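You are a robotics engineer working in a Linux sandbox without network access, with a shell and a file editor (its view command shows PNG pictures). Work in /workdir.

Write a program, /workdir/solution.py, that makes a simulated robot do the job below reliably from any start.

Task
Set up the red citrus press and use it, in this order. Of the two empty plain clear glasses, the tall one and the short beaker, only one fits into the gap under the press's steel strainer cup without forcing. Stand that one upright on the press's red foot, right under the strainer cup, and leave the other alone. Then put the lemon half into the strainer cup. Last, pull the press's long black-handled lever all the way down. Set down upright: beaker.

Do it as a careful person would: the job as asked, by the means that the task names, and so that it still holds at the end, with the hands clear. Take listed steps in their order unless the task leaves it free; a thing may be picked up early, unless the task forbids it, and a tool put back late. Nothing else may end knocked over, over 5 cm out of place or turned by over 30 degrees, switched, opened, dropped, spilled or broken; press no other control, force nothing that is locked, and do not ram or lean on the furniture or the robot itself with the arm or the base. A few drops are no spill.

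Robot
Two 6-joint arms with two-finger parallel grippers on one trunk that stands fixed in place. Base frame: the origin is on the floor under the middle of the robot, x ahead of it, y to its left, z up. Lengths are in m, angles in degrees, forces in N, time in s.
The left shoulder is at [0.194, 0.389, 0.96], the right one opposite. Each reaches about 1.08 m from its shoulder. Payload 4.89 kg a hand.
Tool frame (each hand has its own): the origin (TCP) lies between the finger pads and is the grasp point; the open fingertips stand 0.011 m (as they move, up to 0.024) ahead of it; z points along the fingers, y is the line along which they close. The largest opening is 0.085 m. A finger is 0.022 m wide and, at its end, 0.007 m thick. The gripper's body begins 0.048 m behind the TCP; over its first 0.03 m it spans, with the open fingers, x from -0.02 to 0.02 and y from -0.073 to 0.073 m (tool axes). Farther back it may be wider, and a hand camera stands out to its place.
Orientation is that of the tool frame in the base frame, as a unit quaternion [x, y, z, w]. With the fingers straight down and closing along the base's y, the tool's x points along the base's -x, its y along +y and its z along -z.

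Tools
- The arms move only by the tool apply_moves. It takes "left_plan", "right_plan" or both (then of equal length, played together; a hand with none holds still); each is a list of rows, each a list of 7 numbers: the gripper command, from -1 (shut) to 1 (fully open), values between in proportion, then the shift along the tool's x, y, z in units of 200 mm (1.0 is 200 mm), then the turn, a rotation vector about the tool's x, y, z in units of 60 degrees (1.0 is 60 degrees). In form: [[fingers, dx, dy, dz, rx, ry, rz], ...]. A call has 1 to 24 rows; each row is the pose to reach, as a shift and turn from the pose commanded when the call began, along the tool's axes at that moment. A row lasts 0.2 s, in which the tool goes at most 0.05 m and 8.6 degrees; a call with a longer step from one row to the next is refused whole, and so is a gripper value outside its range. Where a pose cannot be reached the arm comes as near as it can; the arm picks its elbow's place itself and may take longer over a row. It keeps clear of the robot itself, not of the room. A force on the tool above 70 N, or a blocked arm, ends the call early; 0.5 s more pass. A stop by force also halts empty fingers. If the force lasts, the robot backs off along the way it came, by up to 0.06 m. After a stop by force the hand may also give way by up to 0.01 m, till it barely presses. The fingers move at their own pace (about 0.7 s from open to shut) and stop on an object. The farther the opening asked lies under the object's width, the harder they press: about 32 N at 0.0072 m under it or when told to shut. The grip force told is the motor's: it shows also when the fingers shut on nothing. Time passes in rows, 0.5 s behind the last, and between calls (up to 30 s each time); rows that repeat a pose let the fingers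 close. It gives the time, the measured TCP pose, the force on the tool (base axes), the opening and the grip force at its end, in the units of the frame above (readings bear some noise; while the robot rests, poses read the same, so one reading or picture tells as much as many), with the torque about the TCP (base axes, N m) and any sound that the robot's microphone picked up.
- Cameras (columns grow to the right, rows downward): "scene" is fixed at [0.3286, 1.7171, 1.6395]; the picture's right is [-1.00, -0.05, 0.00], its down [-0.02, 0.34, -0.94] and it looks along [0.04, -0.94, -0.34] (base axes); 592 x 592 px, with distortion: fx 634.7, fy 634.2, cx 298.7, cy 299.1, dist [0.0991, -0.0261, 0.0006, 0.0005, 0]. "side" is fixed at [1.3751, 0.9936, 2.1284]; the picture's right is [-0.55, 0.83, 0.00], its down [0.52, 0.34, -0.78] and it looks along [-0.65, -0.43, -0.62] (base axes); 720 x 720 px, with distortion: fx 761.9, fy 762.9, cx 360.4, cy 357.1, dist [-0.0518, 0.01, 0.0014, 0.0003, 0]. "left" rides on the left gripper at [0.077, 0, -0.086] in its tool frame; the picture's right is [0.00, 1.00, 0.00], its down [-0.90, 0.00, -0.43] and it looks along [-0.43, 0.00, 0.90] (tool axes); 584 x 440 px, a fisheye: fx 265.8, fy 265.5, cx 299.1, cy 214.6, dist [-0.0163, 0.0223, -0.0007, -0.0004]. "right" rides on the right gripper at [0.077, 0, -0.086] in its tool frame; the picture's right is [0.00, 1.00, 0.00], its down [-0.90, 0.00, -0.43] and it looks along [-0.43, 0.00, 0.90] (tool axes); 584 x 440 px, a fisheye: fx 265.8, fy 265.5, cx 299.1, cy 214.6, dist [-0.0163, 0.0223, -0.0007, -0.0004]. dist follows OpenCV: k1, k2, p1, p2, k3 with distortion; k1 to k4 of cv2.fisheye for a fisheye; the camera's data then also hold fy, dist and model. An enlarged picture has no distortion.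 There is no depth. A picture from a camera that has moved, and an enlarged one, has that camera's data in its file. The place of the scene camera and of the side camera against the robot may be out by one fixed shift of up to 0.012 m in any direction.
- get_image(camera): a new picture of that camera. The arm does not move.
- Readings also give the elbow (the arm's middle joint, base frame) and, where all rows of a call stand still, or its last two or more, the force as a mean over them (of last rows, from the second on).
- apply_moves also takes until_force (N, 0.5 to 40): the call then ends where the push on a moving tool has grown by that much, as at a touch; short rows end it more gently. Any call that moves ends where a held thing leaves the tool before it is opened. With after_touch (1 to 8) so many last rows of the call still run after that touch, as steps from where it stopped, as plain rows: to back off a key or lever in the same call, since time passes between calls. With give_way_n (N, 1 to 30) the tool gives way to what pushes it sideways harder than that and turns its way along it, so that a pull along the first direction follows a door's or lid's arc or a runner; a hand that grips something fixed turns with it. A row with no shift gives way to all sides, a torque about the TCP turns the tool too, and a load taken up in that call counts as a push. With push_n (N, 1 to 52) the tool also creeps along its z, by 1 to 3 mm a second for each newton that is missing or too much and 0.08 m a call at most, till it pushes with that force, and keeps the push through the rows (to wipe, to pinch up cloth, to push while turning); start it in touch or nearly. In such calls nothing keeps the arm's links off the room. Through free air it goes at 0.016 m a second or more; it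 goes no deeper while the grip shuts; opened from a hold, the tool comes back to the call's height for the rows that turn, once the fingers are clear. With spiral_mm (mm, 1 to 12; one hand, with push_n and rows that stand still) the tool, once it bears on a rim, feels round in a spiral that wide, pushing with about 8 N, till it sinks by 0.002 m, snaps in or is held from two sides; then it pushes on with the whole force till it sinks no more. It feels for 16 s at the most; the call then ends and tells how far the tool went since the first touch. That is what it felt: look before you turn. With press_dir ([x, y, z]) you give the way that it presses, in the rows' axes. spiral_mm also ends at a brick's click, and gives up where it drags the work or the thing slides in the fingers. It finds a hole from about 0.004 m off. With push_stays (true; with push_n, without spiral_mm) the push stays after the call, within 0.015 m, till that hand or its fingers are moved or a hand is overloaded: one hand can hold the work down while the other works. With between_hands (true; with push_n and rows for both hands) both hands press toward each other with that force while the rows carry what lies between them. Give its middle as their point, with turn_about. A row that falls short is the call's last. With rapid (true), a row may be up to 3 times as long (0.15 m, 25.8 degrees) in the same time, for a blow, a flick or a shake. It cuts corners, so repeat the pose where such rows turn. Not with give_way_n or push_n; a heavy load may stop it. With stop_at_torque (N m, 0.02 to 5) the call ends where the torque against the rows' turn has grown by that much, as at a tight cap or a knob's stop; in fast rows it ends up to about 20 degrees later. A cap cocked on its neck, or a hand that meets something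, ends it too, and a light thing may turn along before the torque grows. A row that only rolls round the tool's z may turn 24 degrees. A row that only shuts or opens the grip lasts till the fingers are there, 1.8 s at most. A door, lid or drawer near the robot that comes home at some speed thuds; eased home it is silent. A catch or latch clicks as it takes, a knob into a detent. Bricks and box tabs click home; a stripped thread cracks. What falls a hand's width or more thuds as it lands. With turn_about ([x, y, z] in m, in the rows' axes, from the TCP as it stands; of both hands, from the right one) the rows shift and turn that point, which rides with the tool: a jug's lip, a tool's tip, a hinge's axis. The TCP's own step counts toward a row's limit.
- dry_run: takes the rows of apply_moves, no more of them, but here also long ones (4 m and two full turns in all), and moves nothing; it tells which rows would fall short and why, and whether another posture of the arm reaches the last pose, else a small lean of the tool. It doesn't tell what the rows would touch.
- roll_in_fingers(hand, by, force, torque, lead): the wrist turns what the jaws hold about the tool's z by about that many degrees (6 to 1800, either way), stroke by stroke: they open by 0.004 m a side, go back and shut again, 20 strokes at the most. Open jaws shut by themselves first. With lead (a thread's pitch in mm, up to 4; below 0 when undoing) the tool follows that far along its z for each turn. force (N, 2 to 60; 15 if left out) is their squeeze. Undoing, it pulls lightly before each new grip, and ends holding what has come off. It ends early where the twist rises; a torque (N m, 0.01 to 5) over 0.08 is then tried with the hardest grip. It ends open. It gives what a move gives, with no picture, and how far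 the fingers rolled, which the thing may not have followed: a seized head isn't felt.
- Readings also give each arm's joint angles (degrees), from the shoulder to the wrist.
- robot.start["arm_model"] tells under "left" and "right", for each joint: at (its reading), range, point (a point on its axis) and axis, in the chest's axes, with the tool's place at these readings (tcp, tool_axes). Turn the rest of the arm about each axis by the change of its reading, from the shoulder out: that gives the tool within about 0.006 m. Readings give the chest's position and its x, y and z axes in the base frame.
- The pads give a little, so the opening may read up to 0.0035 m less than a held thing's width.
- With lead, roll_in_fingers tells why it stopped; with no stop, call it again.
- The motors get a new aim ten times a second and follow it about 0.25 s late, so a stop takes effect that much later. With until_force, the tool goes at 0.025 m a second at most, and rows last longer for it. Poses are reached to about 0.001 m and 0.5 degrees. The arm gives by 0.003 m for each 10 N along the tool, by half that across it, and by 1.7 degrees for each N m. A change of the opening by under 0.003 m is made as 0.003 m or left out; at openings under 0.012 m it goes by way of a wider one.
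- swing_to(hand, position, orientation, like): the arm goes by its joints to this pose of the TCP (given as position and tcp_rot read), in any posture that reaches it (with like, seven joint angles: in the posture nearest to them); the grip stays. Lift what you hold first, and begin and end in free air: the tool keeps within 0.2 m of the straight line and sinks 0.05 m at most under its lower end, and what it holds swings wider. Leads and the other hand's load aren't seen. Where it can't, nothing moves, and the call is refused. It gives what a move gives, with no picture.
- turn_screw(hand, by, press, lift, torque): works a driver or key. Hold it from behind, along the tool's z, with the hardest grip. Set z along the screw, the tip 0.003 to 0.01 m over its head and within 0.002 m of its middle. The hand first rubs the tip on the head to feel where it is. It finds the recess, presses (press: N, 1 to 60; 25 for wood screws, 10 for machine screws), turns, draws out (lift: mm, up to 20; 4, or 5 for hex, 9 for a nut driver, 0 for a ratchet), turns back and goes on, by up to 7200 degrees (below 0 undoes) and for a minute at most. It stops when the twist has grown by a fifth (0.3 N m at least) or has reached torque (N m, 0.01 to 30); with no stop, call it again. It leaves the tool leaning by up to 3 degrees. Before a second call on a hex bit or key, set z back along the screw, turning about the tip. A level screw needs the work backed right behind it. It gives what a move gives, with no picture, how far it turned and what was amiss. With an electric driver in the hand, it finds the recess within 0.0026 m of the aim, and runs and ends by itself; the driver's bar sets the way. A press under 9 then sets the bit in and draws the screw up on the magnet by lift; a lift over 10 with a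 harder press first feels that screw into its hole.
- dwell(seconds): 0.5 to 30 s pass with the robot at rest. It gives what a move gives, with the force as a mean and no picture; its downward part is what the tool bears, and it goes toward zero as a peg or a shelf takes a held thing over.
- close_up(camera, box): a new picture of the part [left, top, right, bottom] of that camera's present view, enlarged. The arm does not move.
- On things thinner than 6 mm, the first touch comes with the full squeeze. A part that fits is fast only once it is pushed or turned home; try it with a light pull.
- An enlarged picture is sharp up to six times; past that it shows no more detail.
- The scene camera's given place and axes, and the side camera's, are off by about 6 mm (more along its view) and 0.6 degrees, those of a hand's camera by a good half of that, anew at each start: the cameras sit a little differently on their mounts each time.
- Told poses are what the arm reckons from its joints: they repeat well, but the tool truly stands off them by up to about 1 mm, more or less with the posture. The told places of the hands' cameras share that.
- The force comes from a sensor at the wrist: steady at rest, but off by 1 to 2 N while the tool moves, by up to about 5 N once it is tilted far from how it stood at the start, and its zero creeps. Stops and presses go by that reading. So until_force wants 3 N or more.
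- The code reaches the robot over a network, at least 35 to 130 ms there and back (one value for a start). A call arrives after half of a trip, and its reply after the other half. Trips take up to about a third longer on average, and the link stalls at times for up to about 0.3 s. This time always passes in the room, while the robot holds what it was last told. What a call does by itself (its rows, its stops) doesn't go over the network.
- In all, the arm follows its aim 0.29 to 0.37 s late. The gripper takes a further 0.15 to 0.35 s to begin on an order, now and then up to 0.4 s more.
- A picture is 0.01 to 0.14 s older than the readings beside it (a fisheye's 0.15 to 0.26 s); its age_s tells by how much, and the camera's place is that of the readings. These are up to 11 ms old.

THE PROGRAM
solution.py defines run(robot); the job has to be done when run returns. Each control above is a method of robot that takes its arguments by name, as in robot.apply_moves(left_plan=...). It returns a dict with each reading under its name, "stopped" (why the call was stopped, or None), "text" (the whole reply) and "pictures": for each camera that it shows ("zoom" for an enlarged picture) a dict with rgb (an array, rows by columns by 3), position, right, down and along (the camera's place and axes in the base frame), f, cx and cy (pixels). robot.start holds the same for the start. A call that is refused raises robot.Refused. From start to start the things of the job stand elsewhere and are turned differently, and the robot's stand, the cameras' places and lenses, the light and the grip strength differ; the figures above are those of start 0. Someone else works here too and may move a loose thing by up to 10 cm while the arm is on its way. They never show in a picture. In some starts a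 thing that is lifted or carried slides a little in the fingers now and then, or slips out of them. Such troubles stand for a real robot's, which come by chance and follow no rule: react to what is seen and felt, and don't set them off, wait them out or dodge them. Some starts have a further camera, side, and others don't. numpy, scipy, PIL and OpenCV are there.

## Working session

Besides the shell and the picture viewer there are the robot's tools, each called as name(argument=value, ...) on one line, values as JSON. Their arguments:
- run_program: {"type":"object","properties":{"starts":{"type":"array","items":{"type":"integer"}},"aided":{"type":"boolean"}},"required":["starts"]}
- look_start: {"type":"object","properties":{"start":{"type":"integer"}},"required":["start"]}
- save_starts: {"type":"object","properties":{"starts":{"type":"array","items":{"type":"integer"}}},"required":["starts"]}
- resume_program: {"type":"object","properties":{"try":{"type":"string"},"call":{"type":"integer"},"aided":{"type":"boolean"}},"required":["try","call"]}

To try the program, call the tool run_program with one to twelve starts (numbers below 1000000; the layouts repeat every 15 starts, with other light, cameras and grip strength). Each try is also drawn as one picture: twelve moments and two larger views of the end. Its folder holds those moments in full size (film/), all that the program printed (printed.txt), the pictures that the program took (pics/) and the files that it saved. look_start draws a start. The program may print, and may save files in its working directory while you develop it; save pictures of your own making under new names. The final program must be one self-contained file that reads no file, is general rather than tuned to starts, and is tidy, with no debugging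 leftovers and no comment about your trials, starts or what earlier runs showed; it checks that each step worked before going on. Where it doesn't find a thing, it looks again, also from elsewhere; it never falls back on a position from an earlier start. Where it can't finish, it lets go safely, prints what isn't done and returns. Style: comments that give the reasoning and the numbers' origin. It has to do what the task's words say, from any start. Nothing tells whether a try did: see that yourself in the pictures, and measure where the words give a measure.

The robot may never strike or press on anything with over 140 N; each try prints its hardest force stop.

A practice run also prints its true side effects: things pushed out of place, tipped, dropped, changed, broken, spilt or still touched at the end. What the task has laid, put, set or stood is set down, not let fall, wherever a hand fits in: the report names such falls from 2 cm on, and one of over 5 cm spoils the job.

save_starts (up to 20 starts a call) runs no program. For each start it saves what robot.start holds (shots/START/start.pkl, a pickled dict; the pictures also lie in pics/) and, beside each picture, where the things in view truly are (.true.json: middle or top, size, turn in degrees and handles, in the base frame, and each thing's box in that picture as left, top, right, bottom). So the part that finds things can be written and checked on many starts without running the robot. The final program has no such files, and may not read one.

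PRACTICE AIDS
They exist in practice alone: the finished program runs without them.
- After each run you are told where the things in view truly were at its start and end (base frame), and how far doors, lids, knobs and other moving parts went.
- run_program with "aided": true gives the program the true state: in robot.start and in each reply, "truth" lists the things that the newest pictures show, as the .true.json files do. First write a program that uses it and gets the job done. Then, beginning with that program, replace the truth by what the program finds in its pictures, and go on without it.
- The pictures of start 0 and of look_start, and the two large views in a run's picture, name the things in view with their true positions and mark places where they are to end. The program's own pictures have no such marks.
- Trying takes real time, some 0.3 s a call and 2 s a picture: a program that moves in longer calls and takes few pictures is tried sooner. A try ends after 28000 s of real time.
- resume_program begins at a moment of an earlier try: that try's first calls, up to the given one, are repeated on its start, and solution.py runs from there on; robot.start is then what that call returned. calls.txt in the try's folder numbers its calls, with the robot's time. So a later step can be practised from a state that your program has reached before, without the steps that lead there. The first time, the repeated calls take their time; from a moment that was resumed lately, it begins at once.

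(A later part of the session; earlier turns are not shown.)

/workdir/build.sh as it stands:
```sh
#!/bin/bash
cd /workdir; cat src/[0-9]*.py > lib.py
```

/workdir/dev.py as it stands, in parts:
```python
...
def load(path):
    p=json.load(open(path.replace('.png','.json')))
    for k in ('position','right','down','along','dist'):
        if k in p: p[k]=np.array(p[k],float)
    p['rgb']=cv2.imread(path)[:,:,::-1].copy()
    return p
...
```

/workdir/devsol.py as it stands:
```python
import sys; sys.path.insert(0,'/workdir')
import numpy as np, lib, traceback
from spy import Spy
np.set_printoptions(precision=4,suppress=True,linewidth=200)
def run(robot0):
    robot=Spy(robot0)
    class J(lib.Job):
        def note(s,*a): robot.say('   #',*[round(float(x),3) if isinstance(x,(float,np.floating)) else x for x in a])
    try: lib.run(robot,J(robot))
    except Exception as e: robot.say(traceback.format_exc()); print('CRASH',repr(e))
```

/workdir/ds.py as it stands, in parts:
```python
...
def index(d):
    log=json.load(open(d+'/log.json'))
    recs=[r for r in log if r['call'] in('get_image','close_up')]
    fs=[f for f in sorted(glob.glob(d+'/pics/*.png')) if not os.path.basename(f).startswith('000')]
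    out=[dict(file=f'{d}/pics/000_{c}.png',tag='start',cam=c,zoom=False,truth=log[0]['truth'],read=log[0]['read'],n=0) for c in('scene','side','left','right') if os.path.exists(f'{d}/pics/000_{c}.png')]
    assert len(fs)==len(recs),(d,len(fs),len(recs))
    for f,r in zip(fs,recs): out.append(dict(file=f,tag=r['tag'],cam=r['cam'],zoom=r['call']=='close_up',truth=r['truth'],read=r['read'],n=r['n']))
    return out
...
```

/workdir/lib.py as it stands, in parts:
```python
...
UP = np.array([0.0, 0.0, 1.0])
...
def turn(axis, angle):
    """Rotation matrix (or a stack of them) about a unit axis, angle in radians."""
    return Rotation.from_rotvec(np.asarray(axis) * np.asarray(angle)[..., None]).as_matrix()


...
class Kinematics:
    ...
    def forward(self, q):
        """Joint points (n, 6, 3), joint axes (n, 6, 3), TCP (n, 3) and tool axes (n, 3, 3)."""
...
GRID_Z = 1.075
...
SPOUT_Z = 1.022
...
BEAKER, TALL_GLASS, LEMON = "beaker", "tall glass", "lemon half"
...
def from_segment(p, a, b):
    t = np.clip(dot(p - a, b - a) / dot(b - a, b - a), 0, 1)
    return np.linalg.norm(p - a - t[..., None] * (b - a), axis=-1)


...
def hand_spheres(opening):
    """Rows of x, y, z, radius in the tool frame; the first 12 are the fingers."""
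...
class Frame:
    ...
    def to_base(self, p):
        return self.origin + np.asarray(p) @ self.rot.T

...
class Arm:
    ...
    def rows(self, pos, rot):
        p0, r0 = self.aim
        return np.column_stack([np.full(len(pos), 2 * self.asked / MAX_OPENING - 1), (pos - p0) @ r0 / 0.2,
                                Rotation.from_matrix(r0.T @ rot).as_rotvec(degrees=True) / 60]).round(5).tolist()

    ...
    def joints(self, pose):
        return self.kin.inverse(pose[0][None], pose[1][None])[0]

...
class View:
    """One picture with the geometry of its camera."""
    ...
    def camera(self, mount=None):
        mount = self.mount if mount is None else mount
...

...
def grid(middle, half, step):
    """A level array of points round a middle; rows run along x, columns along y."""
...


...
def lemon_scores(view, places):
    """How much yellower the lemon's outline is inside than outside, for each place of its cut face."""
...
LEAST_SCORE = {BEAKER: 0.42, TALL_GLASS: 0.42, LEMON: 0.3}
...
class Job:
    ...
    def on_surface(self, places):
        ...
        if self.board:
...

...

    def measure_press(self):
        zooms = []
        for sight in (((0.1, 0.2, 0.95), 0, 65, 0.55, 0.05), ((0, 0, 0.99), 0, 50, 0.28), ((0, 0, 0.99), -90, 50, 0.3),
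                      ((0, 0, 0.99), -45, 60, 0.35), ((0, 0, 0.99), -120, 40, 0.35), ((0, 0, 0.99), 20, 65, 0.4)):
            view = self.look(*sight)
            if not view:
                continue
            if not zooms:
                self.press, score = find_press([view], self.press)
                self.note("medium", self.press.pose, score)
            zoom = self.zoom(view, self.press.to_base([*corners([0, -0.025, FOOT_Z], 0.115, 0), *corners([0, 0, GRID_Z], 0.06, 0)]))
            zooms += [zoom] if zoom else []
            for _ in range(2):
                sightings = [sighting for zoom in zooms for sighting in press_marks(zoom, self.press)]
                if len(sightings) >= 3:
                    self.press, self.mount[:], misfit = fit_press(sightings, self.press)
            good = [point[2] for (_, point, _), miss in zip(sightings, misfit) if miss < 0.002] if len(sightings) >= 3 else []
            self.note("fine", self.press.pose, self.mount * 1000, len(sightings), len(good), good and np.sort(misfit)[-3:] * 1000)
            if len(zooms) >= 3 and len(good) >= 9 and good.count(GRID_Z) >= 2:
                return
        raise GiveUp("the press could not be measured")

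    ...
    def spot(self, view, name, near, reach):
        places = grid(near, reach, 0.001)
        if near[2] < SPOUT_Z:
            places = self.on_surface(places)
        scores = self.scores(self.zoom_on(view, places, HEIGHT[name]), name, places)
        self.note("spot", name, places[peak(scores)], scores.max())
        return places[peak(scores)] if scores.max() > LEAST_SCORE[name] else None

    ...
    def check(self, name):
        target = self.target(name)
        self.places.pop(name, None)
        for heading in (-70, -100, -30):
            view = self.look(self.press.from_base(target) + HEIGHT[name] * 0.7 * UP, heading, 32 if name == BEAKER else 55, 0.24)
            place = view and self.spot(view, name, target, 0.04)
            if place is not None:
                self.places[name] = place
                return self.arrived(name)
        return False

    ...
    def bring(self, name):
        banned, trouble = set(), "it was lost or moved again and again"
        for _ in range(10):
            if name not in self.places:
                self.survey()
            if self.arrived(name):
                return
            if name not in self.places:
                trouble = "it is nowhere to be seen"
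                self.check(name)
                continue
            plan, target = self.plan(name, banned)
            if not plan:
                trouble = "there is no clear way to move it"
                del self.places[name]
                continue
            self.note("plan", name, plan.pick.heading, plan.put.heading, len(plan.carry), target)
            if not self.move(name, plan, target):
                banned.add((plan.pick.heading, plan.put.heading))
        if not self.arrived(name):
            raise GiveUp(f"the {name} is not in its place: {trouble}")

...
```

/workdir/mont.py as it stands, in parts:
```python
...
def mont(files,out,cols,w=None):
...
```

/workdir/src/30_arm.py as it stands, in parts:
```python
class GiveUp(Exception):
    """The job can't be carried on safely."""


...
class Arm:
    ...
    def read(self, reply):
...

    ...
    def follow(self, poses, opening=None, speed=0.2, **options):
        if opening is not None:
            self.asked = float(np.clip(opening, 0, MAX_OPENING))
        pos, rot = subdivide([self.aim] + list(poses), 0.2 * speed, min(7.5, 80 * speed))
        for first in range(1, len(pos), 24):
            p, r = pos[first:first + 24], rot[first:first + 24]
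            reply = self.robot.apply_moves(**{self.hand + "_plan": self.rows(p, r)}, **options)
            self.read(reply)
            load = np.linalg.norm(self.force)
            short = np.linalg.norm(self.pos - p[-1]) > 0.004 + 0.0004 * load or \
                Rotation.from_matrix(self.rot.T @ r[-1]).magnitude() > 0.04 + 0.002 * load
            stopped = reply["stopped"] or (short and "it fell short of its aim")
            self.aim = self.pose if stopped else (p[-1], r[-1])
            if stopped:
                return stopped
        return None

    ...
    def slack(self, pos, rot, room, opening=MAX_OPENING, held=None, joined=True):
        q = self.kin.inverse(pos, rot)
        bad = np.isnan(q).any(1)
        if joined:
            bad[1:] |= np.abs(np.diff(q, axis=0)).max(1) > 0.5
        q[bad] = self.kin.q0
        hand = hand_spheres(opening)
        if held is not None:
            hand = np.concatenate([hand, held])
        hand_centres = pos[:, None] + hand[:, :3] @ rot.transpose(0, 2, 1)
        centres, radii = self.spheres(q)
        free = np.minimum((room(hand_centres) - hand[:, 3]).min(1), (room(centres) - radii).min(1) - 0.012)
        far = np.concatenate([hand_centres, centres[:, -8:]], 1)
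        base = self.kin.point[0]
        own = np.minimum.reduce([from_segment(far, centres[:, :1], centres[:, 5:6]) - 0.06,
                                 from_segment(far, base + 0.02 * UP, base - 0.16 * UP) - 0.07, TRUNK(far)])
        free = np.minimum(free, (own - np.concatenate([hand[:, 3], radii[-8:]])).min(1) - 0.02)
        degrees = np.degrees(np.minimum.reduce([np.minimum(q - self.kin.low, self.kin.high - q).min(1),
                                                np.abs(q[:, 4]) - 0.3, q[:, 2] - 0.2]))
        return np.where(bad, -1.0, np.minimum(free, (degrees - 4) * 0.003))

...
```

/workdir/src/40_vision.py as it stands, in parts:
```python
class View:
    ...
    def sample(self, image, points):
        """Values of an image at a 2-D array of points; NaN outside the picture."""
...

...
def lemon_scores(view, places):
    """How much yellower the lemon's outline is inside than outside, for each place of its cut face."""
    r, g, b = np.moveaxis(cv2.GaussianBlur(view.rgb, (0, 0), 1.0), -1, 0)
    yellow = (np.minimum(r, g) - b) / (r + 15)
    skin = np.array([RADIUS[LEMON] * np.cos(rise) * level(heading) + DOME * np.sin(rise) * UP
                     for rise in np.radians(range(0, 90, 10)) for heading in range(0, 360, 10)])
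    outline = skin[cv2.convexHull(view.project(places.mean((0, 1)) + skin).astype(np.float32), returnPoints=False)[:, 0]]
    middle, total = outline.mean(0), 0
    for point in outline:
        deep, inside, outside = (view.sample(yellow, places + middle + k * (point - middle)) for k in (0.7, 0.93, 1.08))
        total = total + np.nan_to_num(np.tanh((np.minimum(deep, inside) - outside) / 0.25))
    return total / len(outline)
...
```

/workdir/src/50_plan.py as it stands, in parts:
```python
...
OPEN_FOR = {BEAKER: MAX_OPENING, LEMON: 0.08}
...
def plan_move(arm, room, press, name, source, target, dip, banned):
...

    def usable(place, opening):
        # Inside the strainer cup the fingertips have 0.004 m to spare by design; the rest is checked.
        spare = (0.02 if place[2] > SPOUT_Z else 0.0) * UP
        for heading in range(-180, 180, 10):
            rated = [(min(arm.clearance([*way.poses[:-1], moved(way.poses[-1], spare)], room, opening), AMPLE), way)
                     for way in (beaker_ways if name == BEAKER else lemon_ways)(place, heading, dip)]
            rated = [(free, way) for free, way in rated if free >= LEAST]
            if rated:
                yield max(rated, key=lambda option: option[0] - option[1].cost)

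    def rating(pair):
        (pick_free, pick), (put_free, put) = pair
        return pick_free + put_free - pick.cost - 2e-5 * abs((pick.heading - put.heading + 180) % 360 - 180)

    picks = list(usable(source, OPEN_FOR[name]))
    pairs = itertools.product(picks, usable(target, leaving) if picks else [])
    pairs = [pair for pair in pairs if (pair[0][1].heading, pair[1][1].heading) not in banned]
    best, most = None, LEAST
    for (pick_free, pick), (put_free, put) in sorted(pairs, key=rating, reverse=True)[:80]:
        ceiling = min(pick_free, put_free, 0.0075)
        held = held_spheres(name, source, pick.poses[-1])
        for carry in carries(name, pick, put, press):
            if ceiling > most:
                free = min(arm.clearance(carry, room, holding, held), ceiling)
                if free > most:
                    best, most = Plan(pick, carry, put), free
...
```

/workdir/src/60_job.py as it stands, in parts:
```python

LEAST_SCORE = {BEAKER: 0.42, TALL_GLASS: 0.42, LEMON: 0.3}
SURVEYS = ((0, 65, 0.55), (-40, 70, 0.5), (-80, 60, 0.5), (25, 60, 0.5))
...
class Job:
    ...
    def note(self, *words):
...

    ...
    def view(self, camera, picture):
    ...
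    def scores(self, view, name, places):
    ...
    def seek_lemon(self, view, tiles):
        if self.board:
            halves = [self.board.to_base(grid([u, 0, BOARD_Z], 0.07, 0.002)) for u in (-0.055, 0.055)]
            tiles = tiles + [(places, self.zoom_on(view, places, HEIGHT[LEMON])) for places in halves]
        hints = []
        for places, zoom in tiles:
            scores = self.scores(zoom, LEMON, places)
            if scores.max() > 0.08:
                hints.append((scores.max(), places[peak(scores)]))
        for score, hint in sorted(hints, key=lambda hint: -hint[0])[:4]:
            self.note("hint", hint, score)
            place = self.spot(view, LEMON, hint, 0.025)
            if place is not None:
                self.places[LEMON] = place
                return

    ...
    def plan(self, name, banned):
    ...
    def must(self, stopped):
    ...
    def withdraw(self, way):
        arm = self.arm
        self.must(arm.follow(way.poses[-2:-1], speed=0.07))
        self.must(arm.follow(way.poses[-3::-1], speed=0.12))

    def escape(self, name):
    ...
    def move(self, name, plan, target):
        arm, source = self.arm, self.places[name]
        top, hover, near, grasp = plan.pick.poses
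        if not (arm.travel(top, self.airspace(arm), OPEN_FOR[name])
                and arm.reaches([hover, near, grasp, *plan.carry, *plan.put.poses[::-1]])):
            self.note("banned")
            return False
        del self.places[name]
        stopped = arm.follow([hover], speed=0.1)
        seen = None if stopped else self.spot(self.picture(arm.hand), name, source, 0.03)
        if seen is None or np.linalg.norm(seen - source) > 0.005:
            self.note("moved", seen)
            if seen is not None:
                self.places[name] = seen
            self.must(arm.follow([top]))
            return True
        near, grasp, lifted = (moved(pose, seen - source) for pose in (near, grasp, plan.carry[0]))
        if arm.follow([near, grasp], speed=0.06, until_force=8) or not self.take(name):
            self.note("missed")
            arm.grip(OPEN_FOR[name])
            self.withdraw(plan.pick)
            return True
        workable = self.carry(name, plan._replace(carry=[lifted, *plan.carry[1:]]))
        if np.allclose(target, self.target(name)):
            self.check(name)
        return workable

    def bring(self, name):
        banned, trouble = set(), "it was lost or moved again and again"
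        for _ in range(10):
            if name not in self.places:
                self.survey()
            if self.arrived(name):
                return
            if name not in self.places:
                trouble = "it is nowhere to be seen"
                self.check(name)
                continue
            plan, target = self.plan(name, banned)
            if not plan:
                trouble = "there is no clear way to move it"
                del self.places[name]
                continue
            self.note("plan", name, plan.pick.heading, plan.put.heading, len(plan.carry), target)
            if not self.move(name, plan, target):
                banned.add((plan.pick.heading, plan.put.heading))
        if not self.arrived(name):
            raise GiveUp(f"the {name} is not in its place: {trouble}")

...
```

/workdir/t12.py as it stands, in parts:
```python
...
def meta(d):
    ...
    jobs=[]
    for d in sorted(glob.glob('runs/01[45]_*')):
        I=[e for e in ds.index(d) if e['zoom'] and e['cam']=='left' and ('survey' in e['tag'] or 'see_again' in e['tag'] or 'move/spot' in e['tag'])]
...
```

```bash
cd /workdir
python3 - <<'E'
p='src/40_vision.py'; s=open(p).read()
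s=s.replace("yellow = (np.minimum(r, g) - b) / (r + 15)","yellow = (2 * np.minimum(r, g) - r - b) / (r + 15)")
s=s.replace("""        deep, inside, outside = (view.sample(yellow, places + middle + k * (point - middle)) for k in (0.7, 0.93, 1.08))
        total = total + np.nan_to_num(np.tanh((np.minimum(deep, inside) - outside) / 0.25))""","""        inside, outside = (view.sample(yellow, places + middle + k * (point - middle)) for k in (0.93, 1.08))
        total = total + np.nan_to_num(np.tanh((inside - outside) / 0.15))""")
open(p,'w').write(s)
p='src/30_arm.py'; s=open(p).read()
s=s.replace("np.abs(q[:, 4]) - 0.3, q[:, 2] - 0.2]))","np.abs(q[:, 4]) - 0.3, 2.53 - np.abs(q[:, 4]), q[:, 2] - 0.2]))")
open(p,'w').write(s)
p='src/60_job.py'; s=open(p).read()
s=s.replace("LEMON: 0.3}","LEMON: 0.55}").replace("if scores.max() > 0.08:","if scores.max() > 0.2:")
s=s.replace("""        self.must(arm.follow(way.poses[-2:-1], speed=0.07))
        self.must(arm.follow(way.poses[-3::-1], speed=0.12))
""","""        stopped = arm.follow(way.poses[-2:-1], speed=0.07)
        self.must(stopped != SHORT and stopped or arm.follow(way.poses[-3::-1], speed=0.12))
""")
s=s.replace("""            self.withdraw(plan.pick)
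            return True
""","""            self.withdraw(plan.pick)
            return False
""")
s=s.replace("banned.add((plan.pick.heading, plan.put.heading))","""banned |= {("pick", plan.pick.heading), ("put", plan.put.heading)}""")
s=s.replace("""                del self.places[name]
                continue
            self.note("plan\"""","""                del self.places[name]
                banned.clear()
                continue
            self.note("plan\"""")
open(p,'w').write(s)
p='src/30_arm.py'; s=open(p).read()
s=s.replace('(short and "it fell short of its aim")','(short and SHORT)').replace('class GiveUp','SHORT = "it fell short of its aim"\n\n\nclass GiveUp')
open(p,'w').write(s)
p='src/50_plan.py'; s=open(p).read()
s=s.replace("def usable(place, opening):","def usable(end, place, opening):")
s=s.replace("""            if rated:
""","""            if rated and (end, heading) not in banned:
""")
s=s.replace("""    picks = list(usable(source, OPEN_FOR[name]))
    pairs = itertools.product(picks, usable(target, leaving) if picks else [])
    pairs = [pair for pair in pairs if (pair[0][1].heading, pair[1][1].heading) not in banned]
""","""    picks = list(usable("pick", source, OPEN_FOR[name]))
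    pairs = itertools.product(picks, usable("put", target, leaving) if picks else [])
""")
open(p,'w').write(s)
E
./build.sh; cp devsol.py solution.py; cat t8.py | head -40; time OMP_NUM_THREADS=1 python3 t8.py 2>&1 | cut -c1-200 | tail -20
```

```text
import pickle, time, sys
from lib import *
LAY=pickle.load(open('lay.pkl','rb'))
class R:
    def __init__(s,k): s.start=pickle.load(open(f'shots/{k}/start.pkl','rb'))
def job(s):
    l=LAY[s]; j=Job(R(s)); j.press=Frame(*l['press']); j.board=Frame(*l['board']); j.places={BEAKER:l['beaker'],LEMON:l['lemon'],TALL_GLASS:l['tall']}; return j
def desc(j,name):
    t=time.time()
    try: p,tg=j.plan(name,set())
    except GiveUp: return 'FAIL'
    y=np.degrees(j.press.yaw); room=j.room(j.arm,name)
    c=[j.arm.clearance(p.pick.poses,room,OPEN_FOR[name]),j.arm.clearance(p.carry,room,2*RADIUS[name],held_spheres(name,j.places[name],p.pick.poses[-1]))]
    return f"{'' if np.allclose(tg,j.target(name)) else 'STAGE'} c{p.pick.cost*1e3:.0f} dip{np.degrees(np.arcsin(-p.pick.poses[-1][1][2,2])):.0f} {p.pick.heading-y:.0f}>{p.put.heading-y:.0f} {c[0]*1e3:.0f}/{c[1]*1e3:.0f} n{len(p.carry)} {time.time()-t:.1f}s"
if __name__=='__main__':
  for s in range(15):
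    j=job(s); a=desc(j,BEAKER); j.places[BEAKER]=j.target(BEAKER); b=desc(j,LEMON); j.places[LEMON]=j.target(LEMON)
    print(s,a,'|',b,'|',[(a.hand[0],st) for a,st in j.plan_lever()[:4]],flush=True)
0  c0 dip32 -85>-85 14/8 n4 0.8s |  c0 dip70 -125>-125 11/16 n4 0.2s | [('l', (-15, 60, 1)), ('l', (-30, 60, 1)), ('l', (15, 50, 1)), ('l', (0, 50, 1))]
1  c0 dip32 -120>-120 11/8 n4 0.8s |  c0 dip70 -80>-80 11/22 n4 0.2s | [('r', (0, 0, 1)), ('r', (15, 0, 1)), ('r', (30, 0, 1)), ('l', (-15, 0, 1))]
2  c0 dip32 -90>-90 14/8 n4 0.8s |  c0 dip70 -140>-140 11/14 n4 0.2s | [('l', (-15, 0, 1)), ('r', (30, 0, 1)), ('l', (-15, 20, 1))]
3  c0 dip32 -120>-120 15/8 n4 0.8s |  c0 dip70 -80>-80 11/22 n4 0.2s | [('l', (-15, 0, 1)), ('r', (30, 0, 1)), ('l', (-15, 20, 1))]
4  c0 dip32 -40>-40 15/8 n4 0.8s |  c0 dip70 -110>-110 11/22 n4 0.2s | [('l', (-15, 0, 1)), ('l', (-15, 20, 1)), ('r', (30, 0, 1)), ('r', (15, 0, 1))]
5  c0 dip32 -80>-80 15/8 n4 0.7s |  c0 dip70 -120>-120 11/22 n4 0.2s | [('r', (15, 0, 1)), ('r', (0, 0, 1)), ('l', (-15, 20, 1)), ('r', (30, 0, 1))]
6  c0 dip32 -20>-20 15/8 n4 0.7s |  c0 dip70 -120>-120 11/20 n4 0.2s | [('r', (30, 0, 1)), ('l', (-15, 20, 1)), ('l', (-15, 0, 1)), ('r', (15, 0, 1))]
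7 STAGE c0 dip55 -145>-145 24/8 n4 2.1s |  c0 dip70 -125>-125 11/15 n4 0.2s | [('r', (0, 0, 1)), ('r', (15, 0, 1)), ('r', (30, 0, 1))]
8  c0 dip32 -110>-110 15/8 n4 0.7s |  c0 dip70 -110>-110 11/22 n4 0.2s | [('r', (15, 0, 1)), ('r', (0, 0, 1)), ('r', (30, 0, 1)), ('l', (-15, 20, 1))]
9  c0 dip32 -60>-60 15/8 n4 0.7s |  c0 dip55 -30>-30 10/21 n4 0.3s | [('r', (0, 0, 1)), ('r', (15, 0, 1)), ('r', (30, 0, 1)), ('l', (-15, 0, 1))]
10  c0 dip32 -30>-30 11/8 n4 0.7s |  c0 dip70 -120>-120 11/22 n4 0.2s | [('r', (15, 0, 1)), ('r', (0, 0, 1)), ('l', (-15, 20, 1)), ('r', (30, 0, 1))]
11  c0 dip32 -10>-10 10/8 n4 0.7s |  c0 dip70 -110>-110 11/22 n4 0.2s | [('r', (30, 0, 1)), ('l', (-15, 20, 1)), ('l', (-15, 0, 1)), ('r', (15, 0, 1))]
12  c0 dip32 -20>-20 14/8 n4 0.7s |  c0 dip70 -120>-120 11/22 n4 0.2s | [('r', (15, 0, 1)), ('r', (0, 0, 1)), ('r', (30, 0, 1))]
13  c0 dip32 -60>-60 15/8 n4 0.7s |  c0 dip70 -120>-120 11/22 n4 0.2s | [('r', (15, 0, 1)), ('r', (0, 0, 1)), ('l', (-15, 20, 1)), ('r', (30, 0, 1))]
14 STAGE c0 dip55 -30>-30 16/8 n4 2.0s |  c0 dip70 -110>-110 11/22 n4 0.2s | [('r', (0, 0, 1)), ('r', (15, 0, 1)), ('r', (30, 0, 1)), ('l', (-15, 0, 1))]
real	0m38.283s
user	0m38.144s
sys	0m0.116s
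```

```bash
cd /workdir && cat > solution.py <<'E'
import sys; sys.path.insert(0,'/workdir')
import numpy as np, lib, json
from lib import *
def run(robot):
    robot.start['arm_model']=__import__('pickle').load(open('/workdir/shots/7/start.pkl','rb'))['arm_model']
    arm=lib.Arm(robot,'left'); res=[]
    rng=np.random.default_rng(0)
    q0=arm.joints(arm.pose)
    while len(res)<260:
        q=q0.copy(); q[2]=np.radians(100); q[1]=0; q[3]=np.radians(rng.uniform(20,200)); q[4]=np.radians(rng.uniform(105,160)); q[5]=np.radians(rng.uniform(-170,170))
        pts,_,p,r=arm.kin.forward(q[None]); h=hand_spheres(0.085); hc=p[0]+h[:,:3]@r[0].T
        x=from_segment(hc,pts[0,2],pts[0,3])-h[:,3]
        if not 0.04<x.min()<0.1: continue
        qs=q0+np.linspace(0,1,12)[1:,None]*(q-q0); qs[:-1,4]=np.minimum(qs[:-1,4],np.radians(105))
        _,_,P,Rr=arm.kin.forward(qs)
        try: t=robot.dry_run(left_plan=arm.rows(P,Rr))['text']
        except robot.Refused: continue
        res.append((np.degrees(q[3:]).round().tolist(),float(x.min()),h[x.argmin()].tolist(),t))
    json.dump(res,open('/workdir/v/fold.json','w'))
E
```

```text
(no output)
```

resume_program(try="015_start7", call=73, aided=true)

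```text
start 7: the program ran to its end; ended at 82 s after 260 calls; force stops 0; side effects: none; picture: runs/019_start7/film.png
truly, at the start (base frame, m): juice beaker middle [0.363, 0.561, 0.943], turned 179.0 degrees; foot of the press top [0.523, 0.396, 0.912], turned 45.0 degrees; lemon half middle [0.286, 0.803, 0.94], turned 57.0 degrees; press's strainer top [0.523, 0.396, 1.075], turned 45.0 degrees; press lever middle [0.601, 0.318, 1.298], turned to 100.0 degrees (shut 100.0, open 0.0)
truly, at the end (base frame, m): juice beaker middle [0.363, 0.561, 0.943], turned 179.0 degrees; foot of the press top [0.523, 0.396, 0.912], turned 45.0 degrees; lemon half middle [0.286, 0.803, 0.94], turned 57.0 degrees; press's strainer top [0.523, 0.396, 1.075], turned 45.0 degrees; press lever middle [0.601, 0.318, 1.298], turned to 100.0 degrees (shut 100.0, open 0.0); syrup pump middle [0.648, 0.505, 1.094], slid to -0.0 (shut 0.0, open 0.013); wooden board middle [0.243, 0.717, 0.911], turned 48.0 degrees; sugar syrup bottle middle [0.661, 0.491, 0.981], turned -135.0 degrees; tall glass middle [0.416, 0.841, 0.975], turned 45.0 degrees; lid middle [0.728, 0.601, 1.066], turned -145.0 degrees; lemon juice bottle middle [0.728, 0.601, 0.986], turned -145.0 degrees
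truly, parts that move: press lever turns from 100 (shut) to 0 (open) degrees: 100 at the start, 100 to 100 on the way, 100 at the end; syrup pump slides from 0 (shut) to 13 (open) mm: -0 at the start, -0 to -0 on the way, -0 at the end
```

```bash
cd /workdir && python3 - <<'E'
import json,numpy as np,collections
R=json.load(open('v/fold.json'))
print(collections.Counter(r[3][:70] for r in R).most_common(5))
bad=[r for r in R if 'row 11' in r[3] and 'body' in r[3]]; ok=[r for r in R if 'every row' in r[3]]
print(len(bad),len(ok))
for r in sorted(bad,key=lambda r:-r[1])[:8]: print('bad',r[0],round(r[1],3),r[2])
for r in sorted(ok,key=lambda r:r[1])[:6]: print('ok',r[0],round(r[1],3),r[2])
print('min q4 bad',sorted((r[0][1],r[0][2]) for r in bad)[:6])
E
```

```text
[('every row is in reach', 193), ('left hand would fall short: row 11 (row 11: the arm would meet the rob', 37), ('left hand would fall short: row 9, 10, 11 (row 9: joint 6 at its end (', 11), ('left hand would fall short: row 10, 11 (row 10: joint 6 at its end (1 ', 10), ('left hand would fall short: row 11 (row 11: joint 6 at its end (1 is a', 7)]
37 193
bad [34.0, 126.0, -114.0] 0.09 [0.009, -0.06, -0.088, 0.01]
bad [37.0, 137.0, -103.0] 0.078 [0.009, -0.06, -0.088, 0.01]
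bad [34.0, 135.0, -105.0] 0.077 [0.009, -0.06, -0.088, 0.01]
bad [27.0, 135.0, -107.0] 0.072 [0.009, -0.06, -0.088, 0.01]
bad [22.0, 132.0, -108.0] 0.069 [0.009, -0.06, -0.088, 0.01]
bad [42.0, 152.0, -82.0] 0.068 [0.009, -0.06, -0.088, 0.01]
bad [141.0, 147.0, -133.0] 0.068 [-0.009, -0.06, -0.088, 0.01]
bad [120.0, 147.0, 72.0] 0.067 [-0.009, 0.06, -0.088, 0.01]
ok [99.0, 158.0, -0.0] 0.041 [0.099, 0.013, -0.103, 0.001]
ok [41.0, 150.0, -53.0] 0.041 [0.099, -0.013, -0.103, 0.001]
ok [42.0, 142.0, -33.0] 0.041 [0.099, -0.013, -0.103, 0.001]
ok [91.0, 148.0, -12.0] 0.045 [0.099, 0.013, -0.103, 0.001]
ok [109.0, 142.0, -44.0] 0.047 [0.099, -0.013, -0.103, 0.001]
ok [124.0, 149.0, -57.0] 0.047 [0.099, -0.013, -0.103, 0.001]
min q4 bad [(126.0, -114.0), (132.0, -108.0), (135.0, -107.0), (135.0, -105.0), (137.0, -103.0), (142.0, -95.0)]
```

```bash
cd /workdir && python3 - <<'E'
import json,numpy as np
R=json.load(open('v/fold.json'))
for lo,hi in((0,55),(55,300)):
    print('q3',lo,hi)
    for a in range(-170,170,40):
        S=[r for r in R if lo<=r[0][0]<hi and a<=r[0][2]<a+40]
        bad=[r[0][1] for r in S if 'body' in r[3]]; ok=[r[0][1] for r in S if 'every row' in r[3]]
        print('  q5',a,'max ok',max(ok,default=None),'min bad',min(bad,default=None),len(S))
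E
```

```text
q3 0 55
  q5 -170 max ok None min bad None 7
  q5 -130 max ok None min bad 126.0 9
  q5 -90 max ok 150.0 min bad 152.0 10
  q5 -50 max ok 142.0 min bad None 9
  q5 -10 max ok 152.0 min bad None 4
  q5 30 max ok 150.0 min bad 145.0 9
  q5 70 max ok 158.0 min bad 159.0 8
  q5 110 max ok 158.0 min bad None 6
  q5 150 max ok 153.0 min bad None 3
q3 55 300
  q5 -170 max ok 158.0 min bad 147.0 22
  q5 -130 max ok 150.0 min bad 148.0 27
  q5 -90 max ok 156.0 min bad 157.0 26
  q5 -50 max ok 148.0 min bad None 14
  q5 -10 max ok 158.0 min bad 159.0 24
  q5 30 max ok 150.0 min bad 150.0 24
  q5 70 max ok 151.0 min bad 147.0 24
  q5 110 max ok 160.0 min bad None 21
  q5 150 max ok 159.0 min bad None 13
```

```bash
cd /workdir && python3 - <<'E'
p='src/30_arm.py'; s=open(p).read()
s=s.replace("""        if stopped:
            raise GiveUp(f"the {self.hand} arm was stopped on its way: {stopped}")
        return True""","""        if stopped not in (None, SHORT):
            raise GiveUp(f"the {self.hand} arm was stopped on its way: {stopped}")
        return not stopped""")
open(p,'w').write(s)
E
./build.sh; cp devsol.py solution.py
```

```text
(no output)
```

run_program(starts=[7,14], aided=true)

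```text
start 7: the program ran to its end; ended at 633 s after 791 calls; force stops 0; side effects: none; picture: runs/020_start7/film.png
truly, at the start (base frame, m): juice beaker middle [0.363, 0.561, 0.943], turned 179.0 degrees; foot of the press top [0.523, 0.396, 0.912], turned 45.0 degrees; lemon half middle [0.286, 0.803, 0.94], turned 57.0 degrees; press's strainer top [0.523, 0.396, 1.075], turned 45.0 degrees; press lever middle [0.601, 0.318, 1.298], turned to 100.0 degrees (shut 100.0, open 0.0)
truly, at the end (base frame, m): juice beaker middle [0.522, 0.395, 0.955], turned 179.0 degrees; foot of the press top [0.523, 0.396, 0.912], turned 45.0 degrees; lemon half middle [0.523, 0.397, 1.093], turned 57.0 degrees; press's strainer top [0.523, 0.396, 1.075], turned 45.0 degrees; press lever middle [0.601, 0.318, 1.298], turned to 100.0 degrees (shut 100.0, open 0.0); syrup pump middle [0.648, 0.505, 1.094], slid to -0.0 (shut 0.0, open 0.013); sugar syrup bottle middle [0.661, 0.491, 0.981], turned -135.0 degrees; lid middle [0.728, 0.601, 1.066], turned -145.0 degrees; lid middle [0.849, 0.516, 1.136], turned -140.0 degrees; lemon juice bottle middle [0.728, 0.601, 0.986], turned -145.0 degrees
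truly, parts that move: press lever turns from 100 (shut) to 0 (open) degrees: 100 at the start, 100 to 100 on the way, 100 at the end; syrup pump slides from 0 (shut) to 13 (open) mm: -0 at the start, -0 to -0 on the way, -0 at the end; top bar drawer unit drawer slides from 0 (shut) to 475 (open) mm: 0 at the start, 0 to 0 on the way, 0 at the end; second bar drawer unit drawer slides from 0 (shut) to 475 (open) mm: 0 at the start, 0 to 0 on the way, 0 at the end
Not done: put the lemon half into the strainer; pull the lever down (the lemon half is not in its place: it is nowhere to be seen).

start 14: the program ran to its end; ended at 225 s after 168 calls; force stops 0; side effects: none; picture: runs/020_start14/film.png
truly, at the start (base frame, m): juice beaker middle [0.926, 0.075, 0.943], turned 139.0 degrees; foot of the press top [0.7, -0.09, 0.912], turned 0.0 degrees; lemon half middle [0.784, 0.232, 0.94], turned -53.0 degrees; press's strainer top [0.7, -0.09, 1.075], turned 0.0 degrees; press lever middle [0.7, -0.201, 1.298], turned to 100.0 degrees (shut 100.0, open 0.0); syrup pump middle [0.865, -0.101, 1.094], slid to -0.0 (shut 0.0, open 0.013); wooden board middle [0.8, 0.249, 0.911], turned 3.0 degrees
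truly, at the end (base frame, m): juice beaker middle [0.701, -0.092, 0.955], turned 139.0 degrees; foot of the press top [0.7, -0.09, 0.912], turned 0.0 degrees; lemon half middle [0.699, -0.089, 1.093], turned -53.0 degrees; press's strainer top [0.7, -0.09, 1.075], turned 0.0 degrees; press lever middle [0.7, -0.201, 1.298], turned to 100.0 degrees (shut 100.0, open 0.0); wooden board middle [0.8, 0.249, 0.911], turned 3.0 degrees; syrup pump middle [0.865, -0.101, 1.094], slid to -0.0 (shut 0.0, open 0.013)
truly, parts that move: press lever turns from 100 (shut) to 0 (open) degrees: 100 at the start, -0 to 100 on the way, 100 at the end; syrup pump slides from 0 (shut) to 13 (open) mm: -0 at the start, -0 to -0 on the way, -0 at the end
Done.
```

```bash
cd /workdir; python3 rep.py 020
```

```text
7(7) b:0.68/0.30,0.71/0.24 t:0.53/0.38,0.63/0.32,0.52/0.37 L:0.94,0.69,0.94,0.84,0.51,0.40,0.50,0.34,0.35,0.34,0.38,0.41, B:0.75,0.77,0.59 thuds 0
14(14) b:0.69/0.36,0.58/0.27 t:0.58/0.27,0.46/0.27,0.52/0.27 L:0.97,0.97,0.97,0.95,0.83 B:0.53,0.60,0.57,0.53 right(0,0,1) 40N thuds 1
```

```bash
cd /workdir && python3 - <<'E'
import ds,json
from mont import mont
a=[e['file'] for e in ds.index('runs/020_start7') if 'check/spot' in e['tag']][:5]
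b=[e['file'] for r in ('020_start14','014_start0','014_start13') for e in ds.index('runs/'+r) if 'check/spot' in e['tag']]
mont(a+b[:7],'v/a.jpg',6,300)
E
grep -h -A1 "check/look" runs/014_start{0,12,13}/log.txt | grep "spot lemon"
```

```text
   # spot lemon half [0.4878 0.5028 1.075 ] 0.404
   # spot lemon half [ 0.6992 -0.0385  1.075 ] 0.083
   # spot lemon half [ 0.7002 -0.0385  1.075 ] 0.07
   # spot lemon half [ 0.7392 -0.0495  1.075 ] 0.058
   # spot lemon half [ 0.7012 -0.0395  1.075 ] 0.634
   # spot lemon half [ 0.7006 -0.0404  1.075 ] 0.63
```

View /workdir/v/a.jpg

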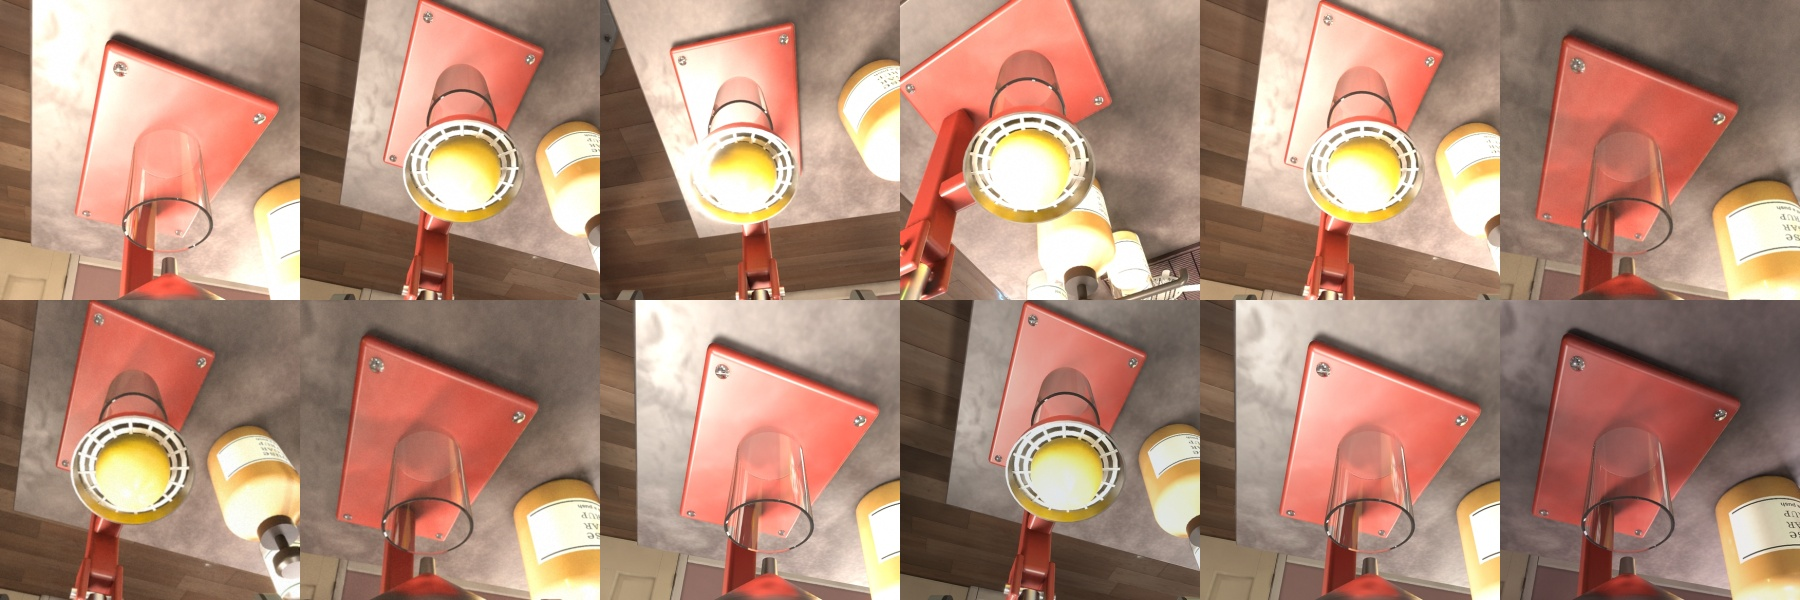

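```bash
cd /workdir && python3 - <<'E'
p='src/60_job.py'; s=open(p).read()
s=s.replace("""        places = grid(near, reach, 0.001)
        if near[2] < SPOUT_Z:
            places = self.on_surface(places)
""","""        right = view.camera()[1][:, 0]
        places = near + grid([0, 0, 0], reach, 0.001) @ turn(UP, np.arctan2(right[1], right[0])).T
        in_cup = near[2] > SPOUT_Z
        if not in_cup:
            places = self.on_surface(places)
""")
s=s.replace("if scores.max() > LEAST_SCORE[name] else None","if scores.max() > (0.3 if in_cup else LEAST_SCORE[name]) else None")
s=s.replace("self.spot(view, name, target, 0.04)","self.spot(view, name, target, 0.04 if name == BEAKER else 0.02)")
s=s.replace("""        banned, trouble = set(), "it was lost or moved again and again"
""","""        banned, trouble, searches = set(), "it was lost or moved again and again", 0
""")
s=s.replace("""                trouble = "it is nowhere to be seen"
                self.check(name)
                continue
""","""                trouble, searches = "it is nowhere to be seen", searches + 1
                self.check(name)
                if searches == 3:
                    break
                continue
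""")
open(p,'w').write(s)
E
./build.sh; cat > t13.py <<'E'
import glob,numpy as np,ds
from lib import *
from t12 import meta
out=[]
for d in sorted(glob.glob('runs/01[45]_*')+glob.glob('runs/020*')):
    press,mount,board=meta(d); a=[]
    for e in ds.index(d):
        if e['zoom'] and e['tag'].startswith('measure_press'):
            v=View('left',ds.pic(e),mount); a.append(lemon_scores(v,grid(press.to_base([0,0,GRID_Z]),0.02,0.001)).max())
    out+=a
print(np.percentile(out,[0,50,90,100]).round(2),len(out))
E
python3 t13.py
```

```text
[0.22 0.32 0.41 0.43] 54
```

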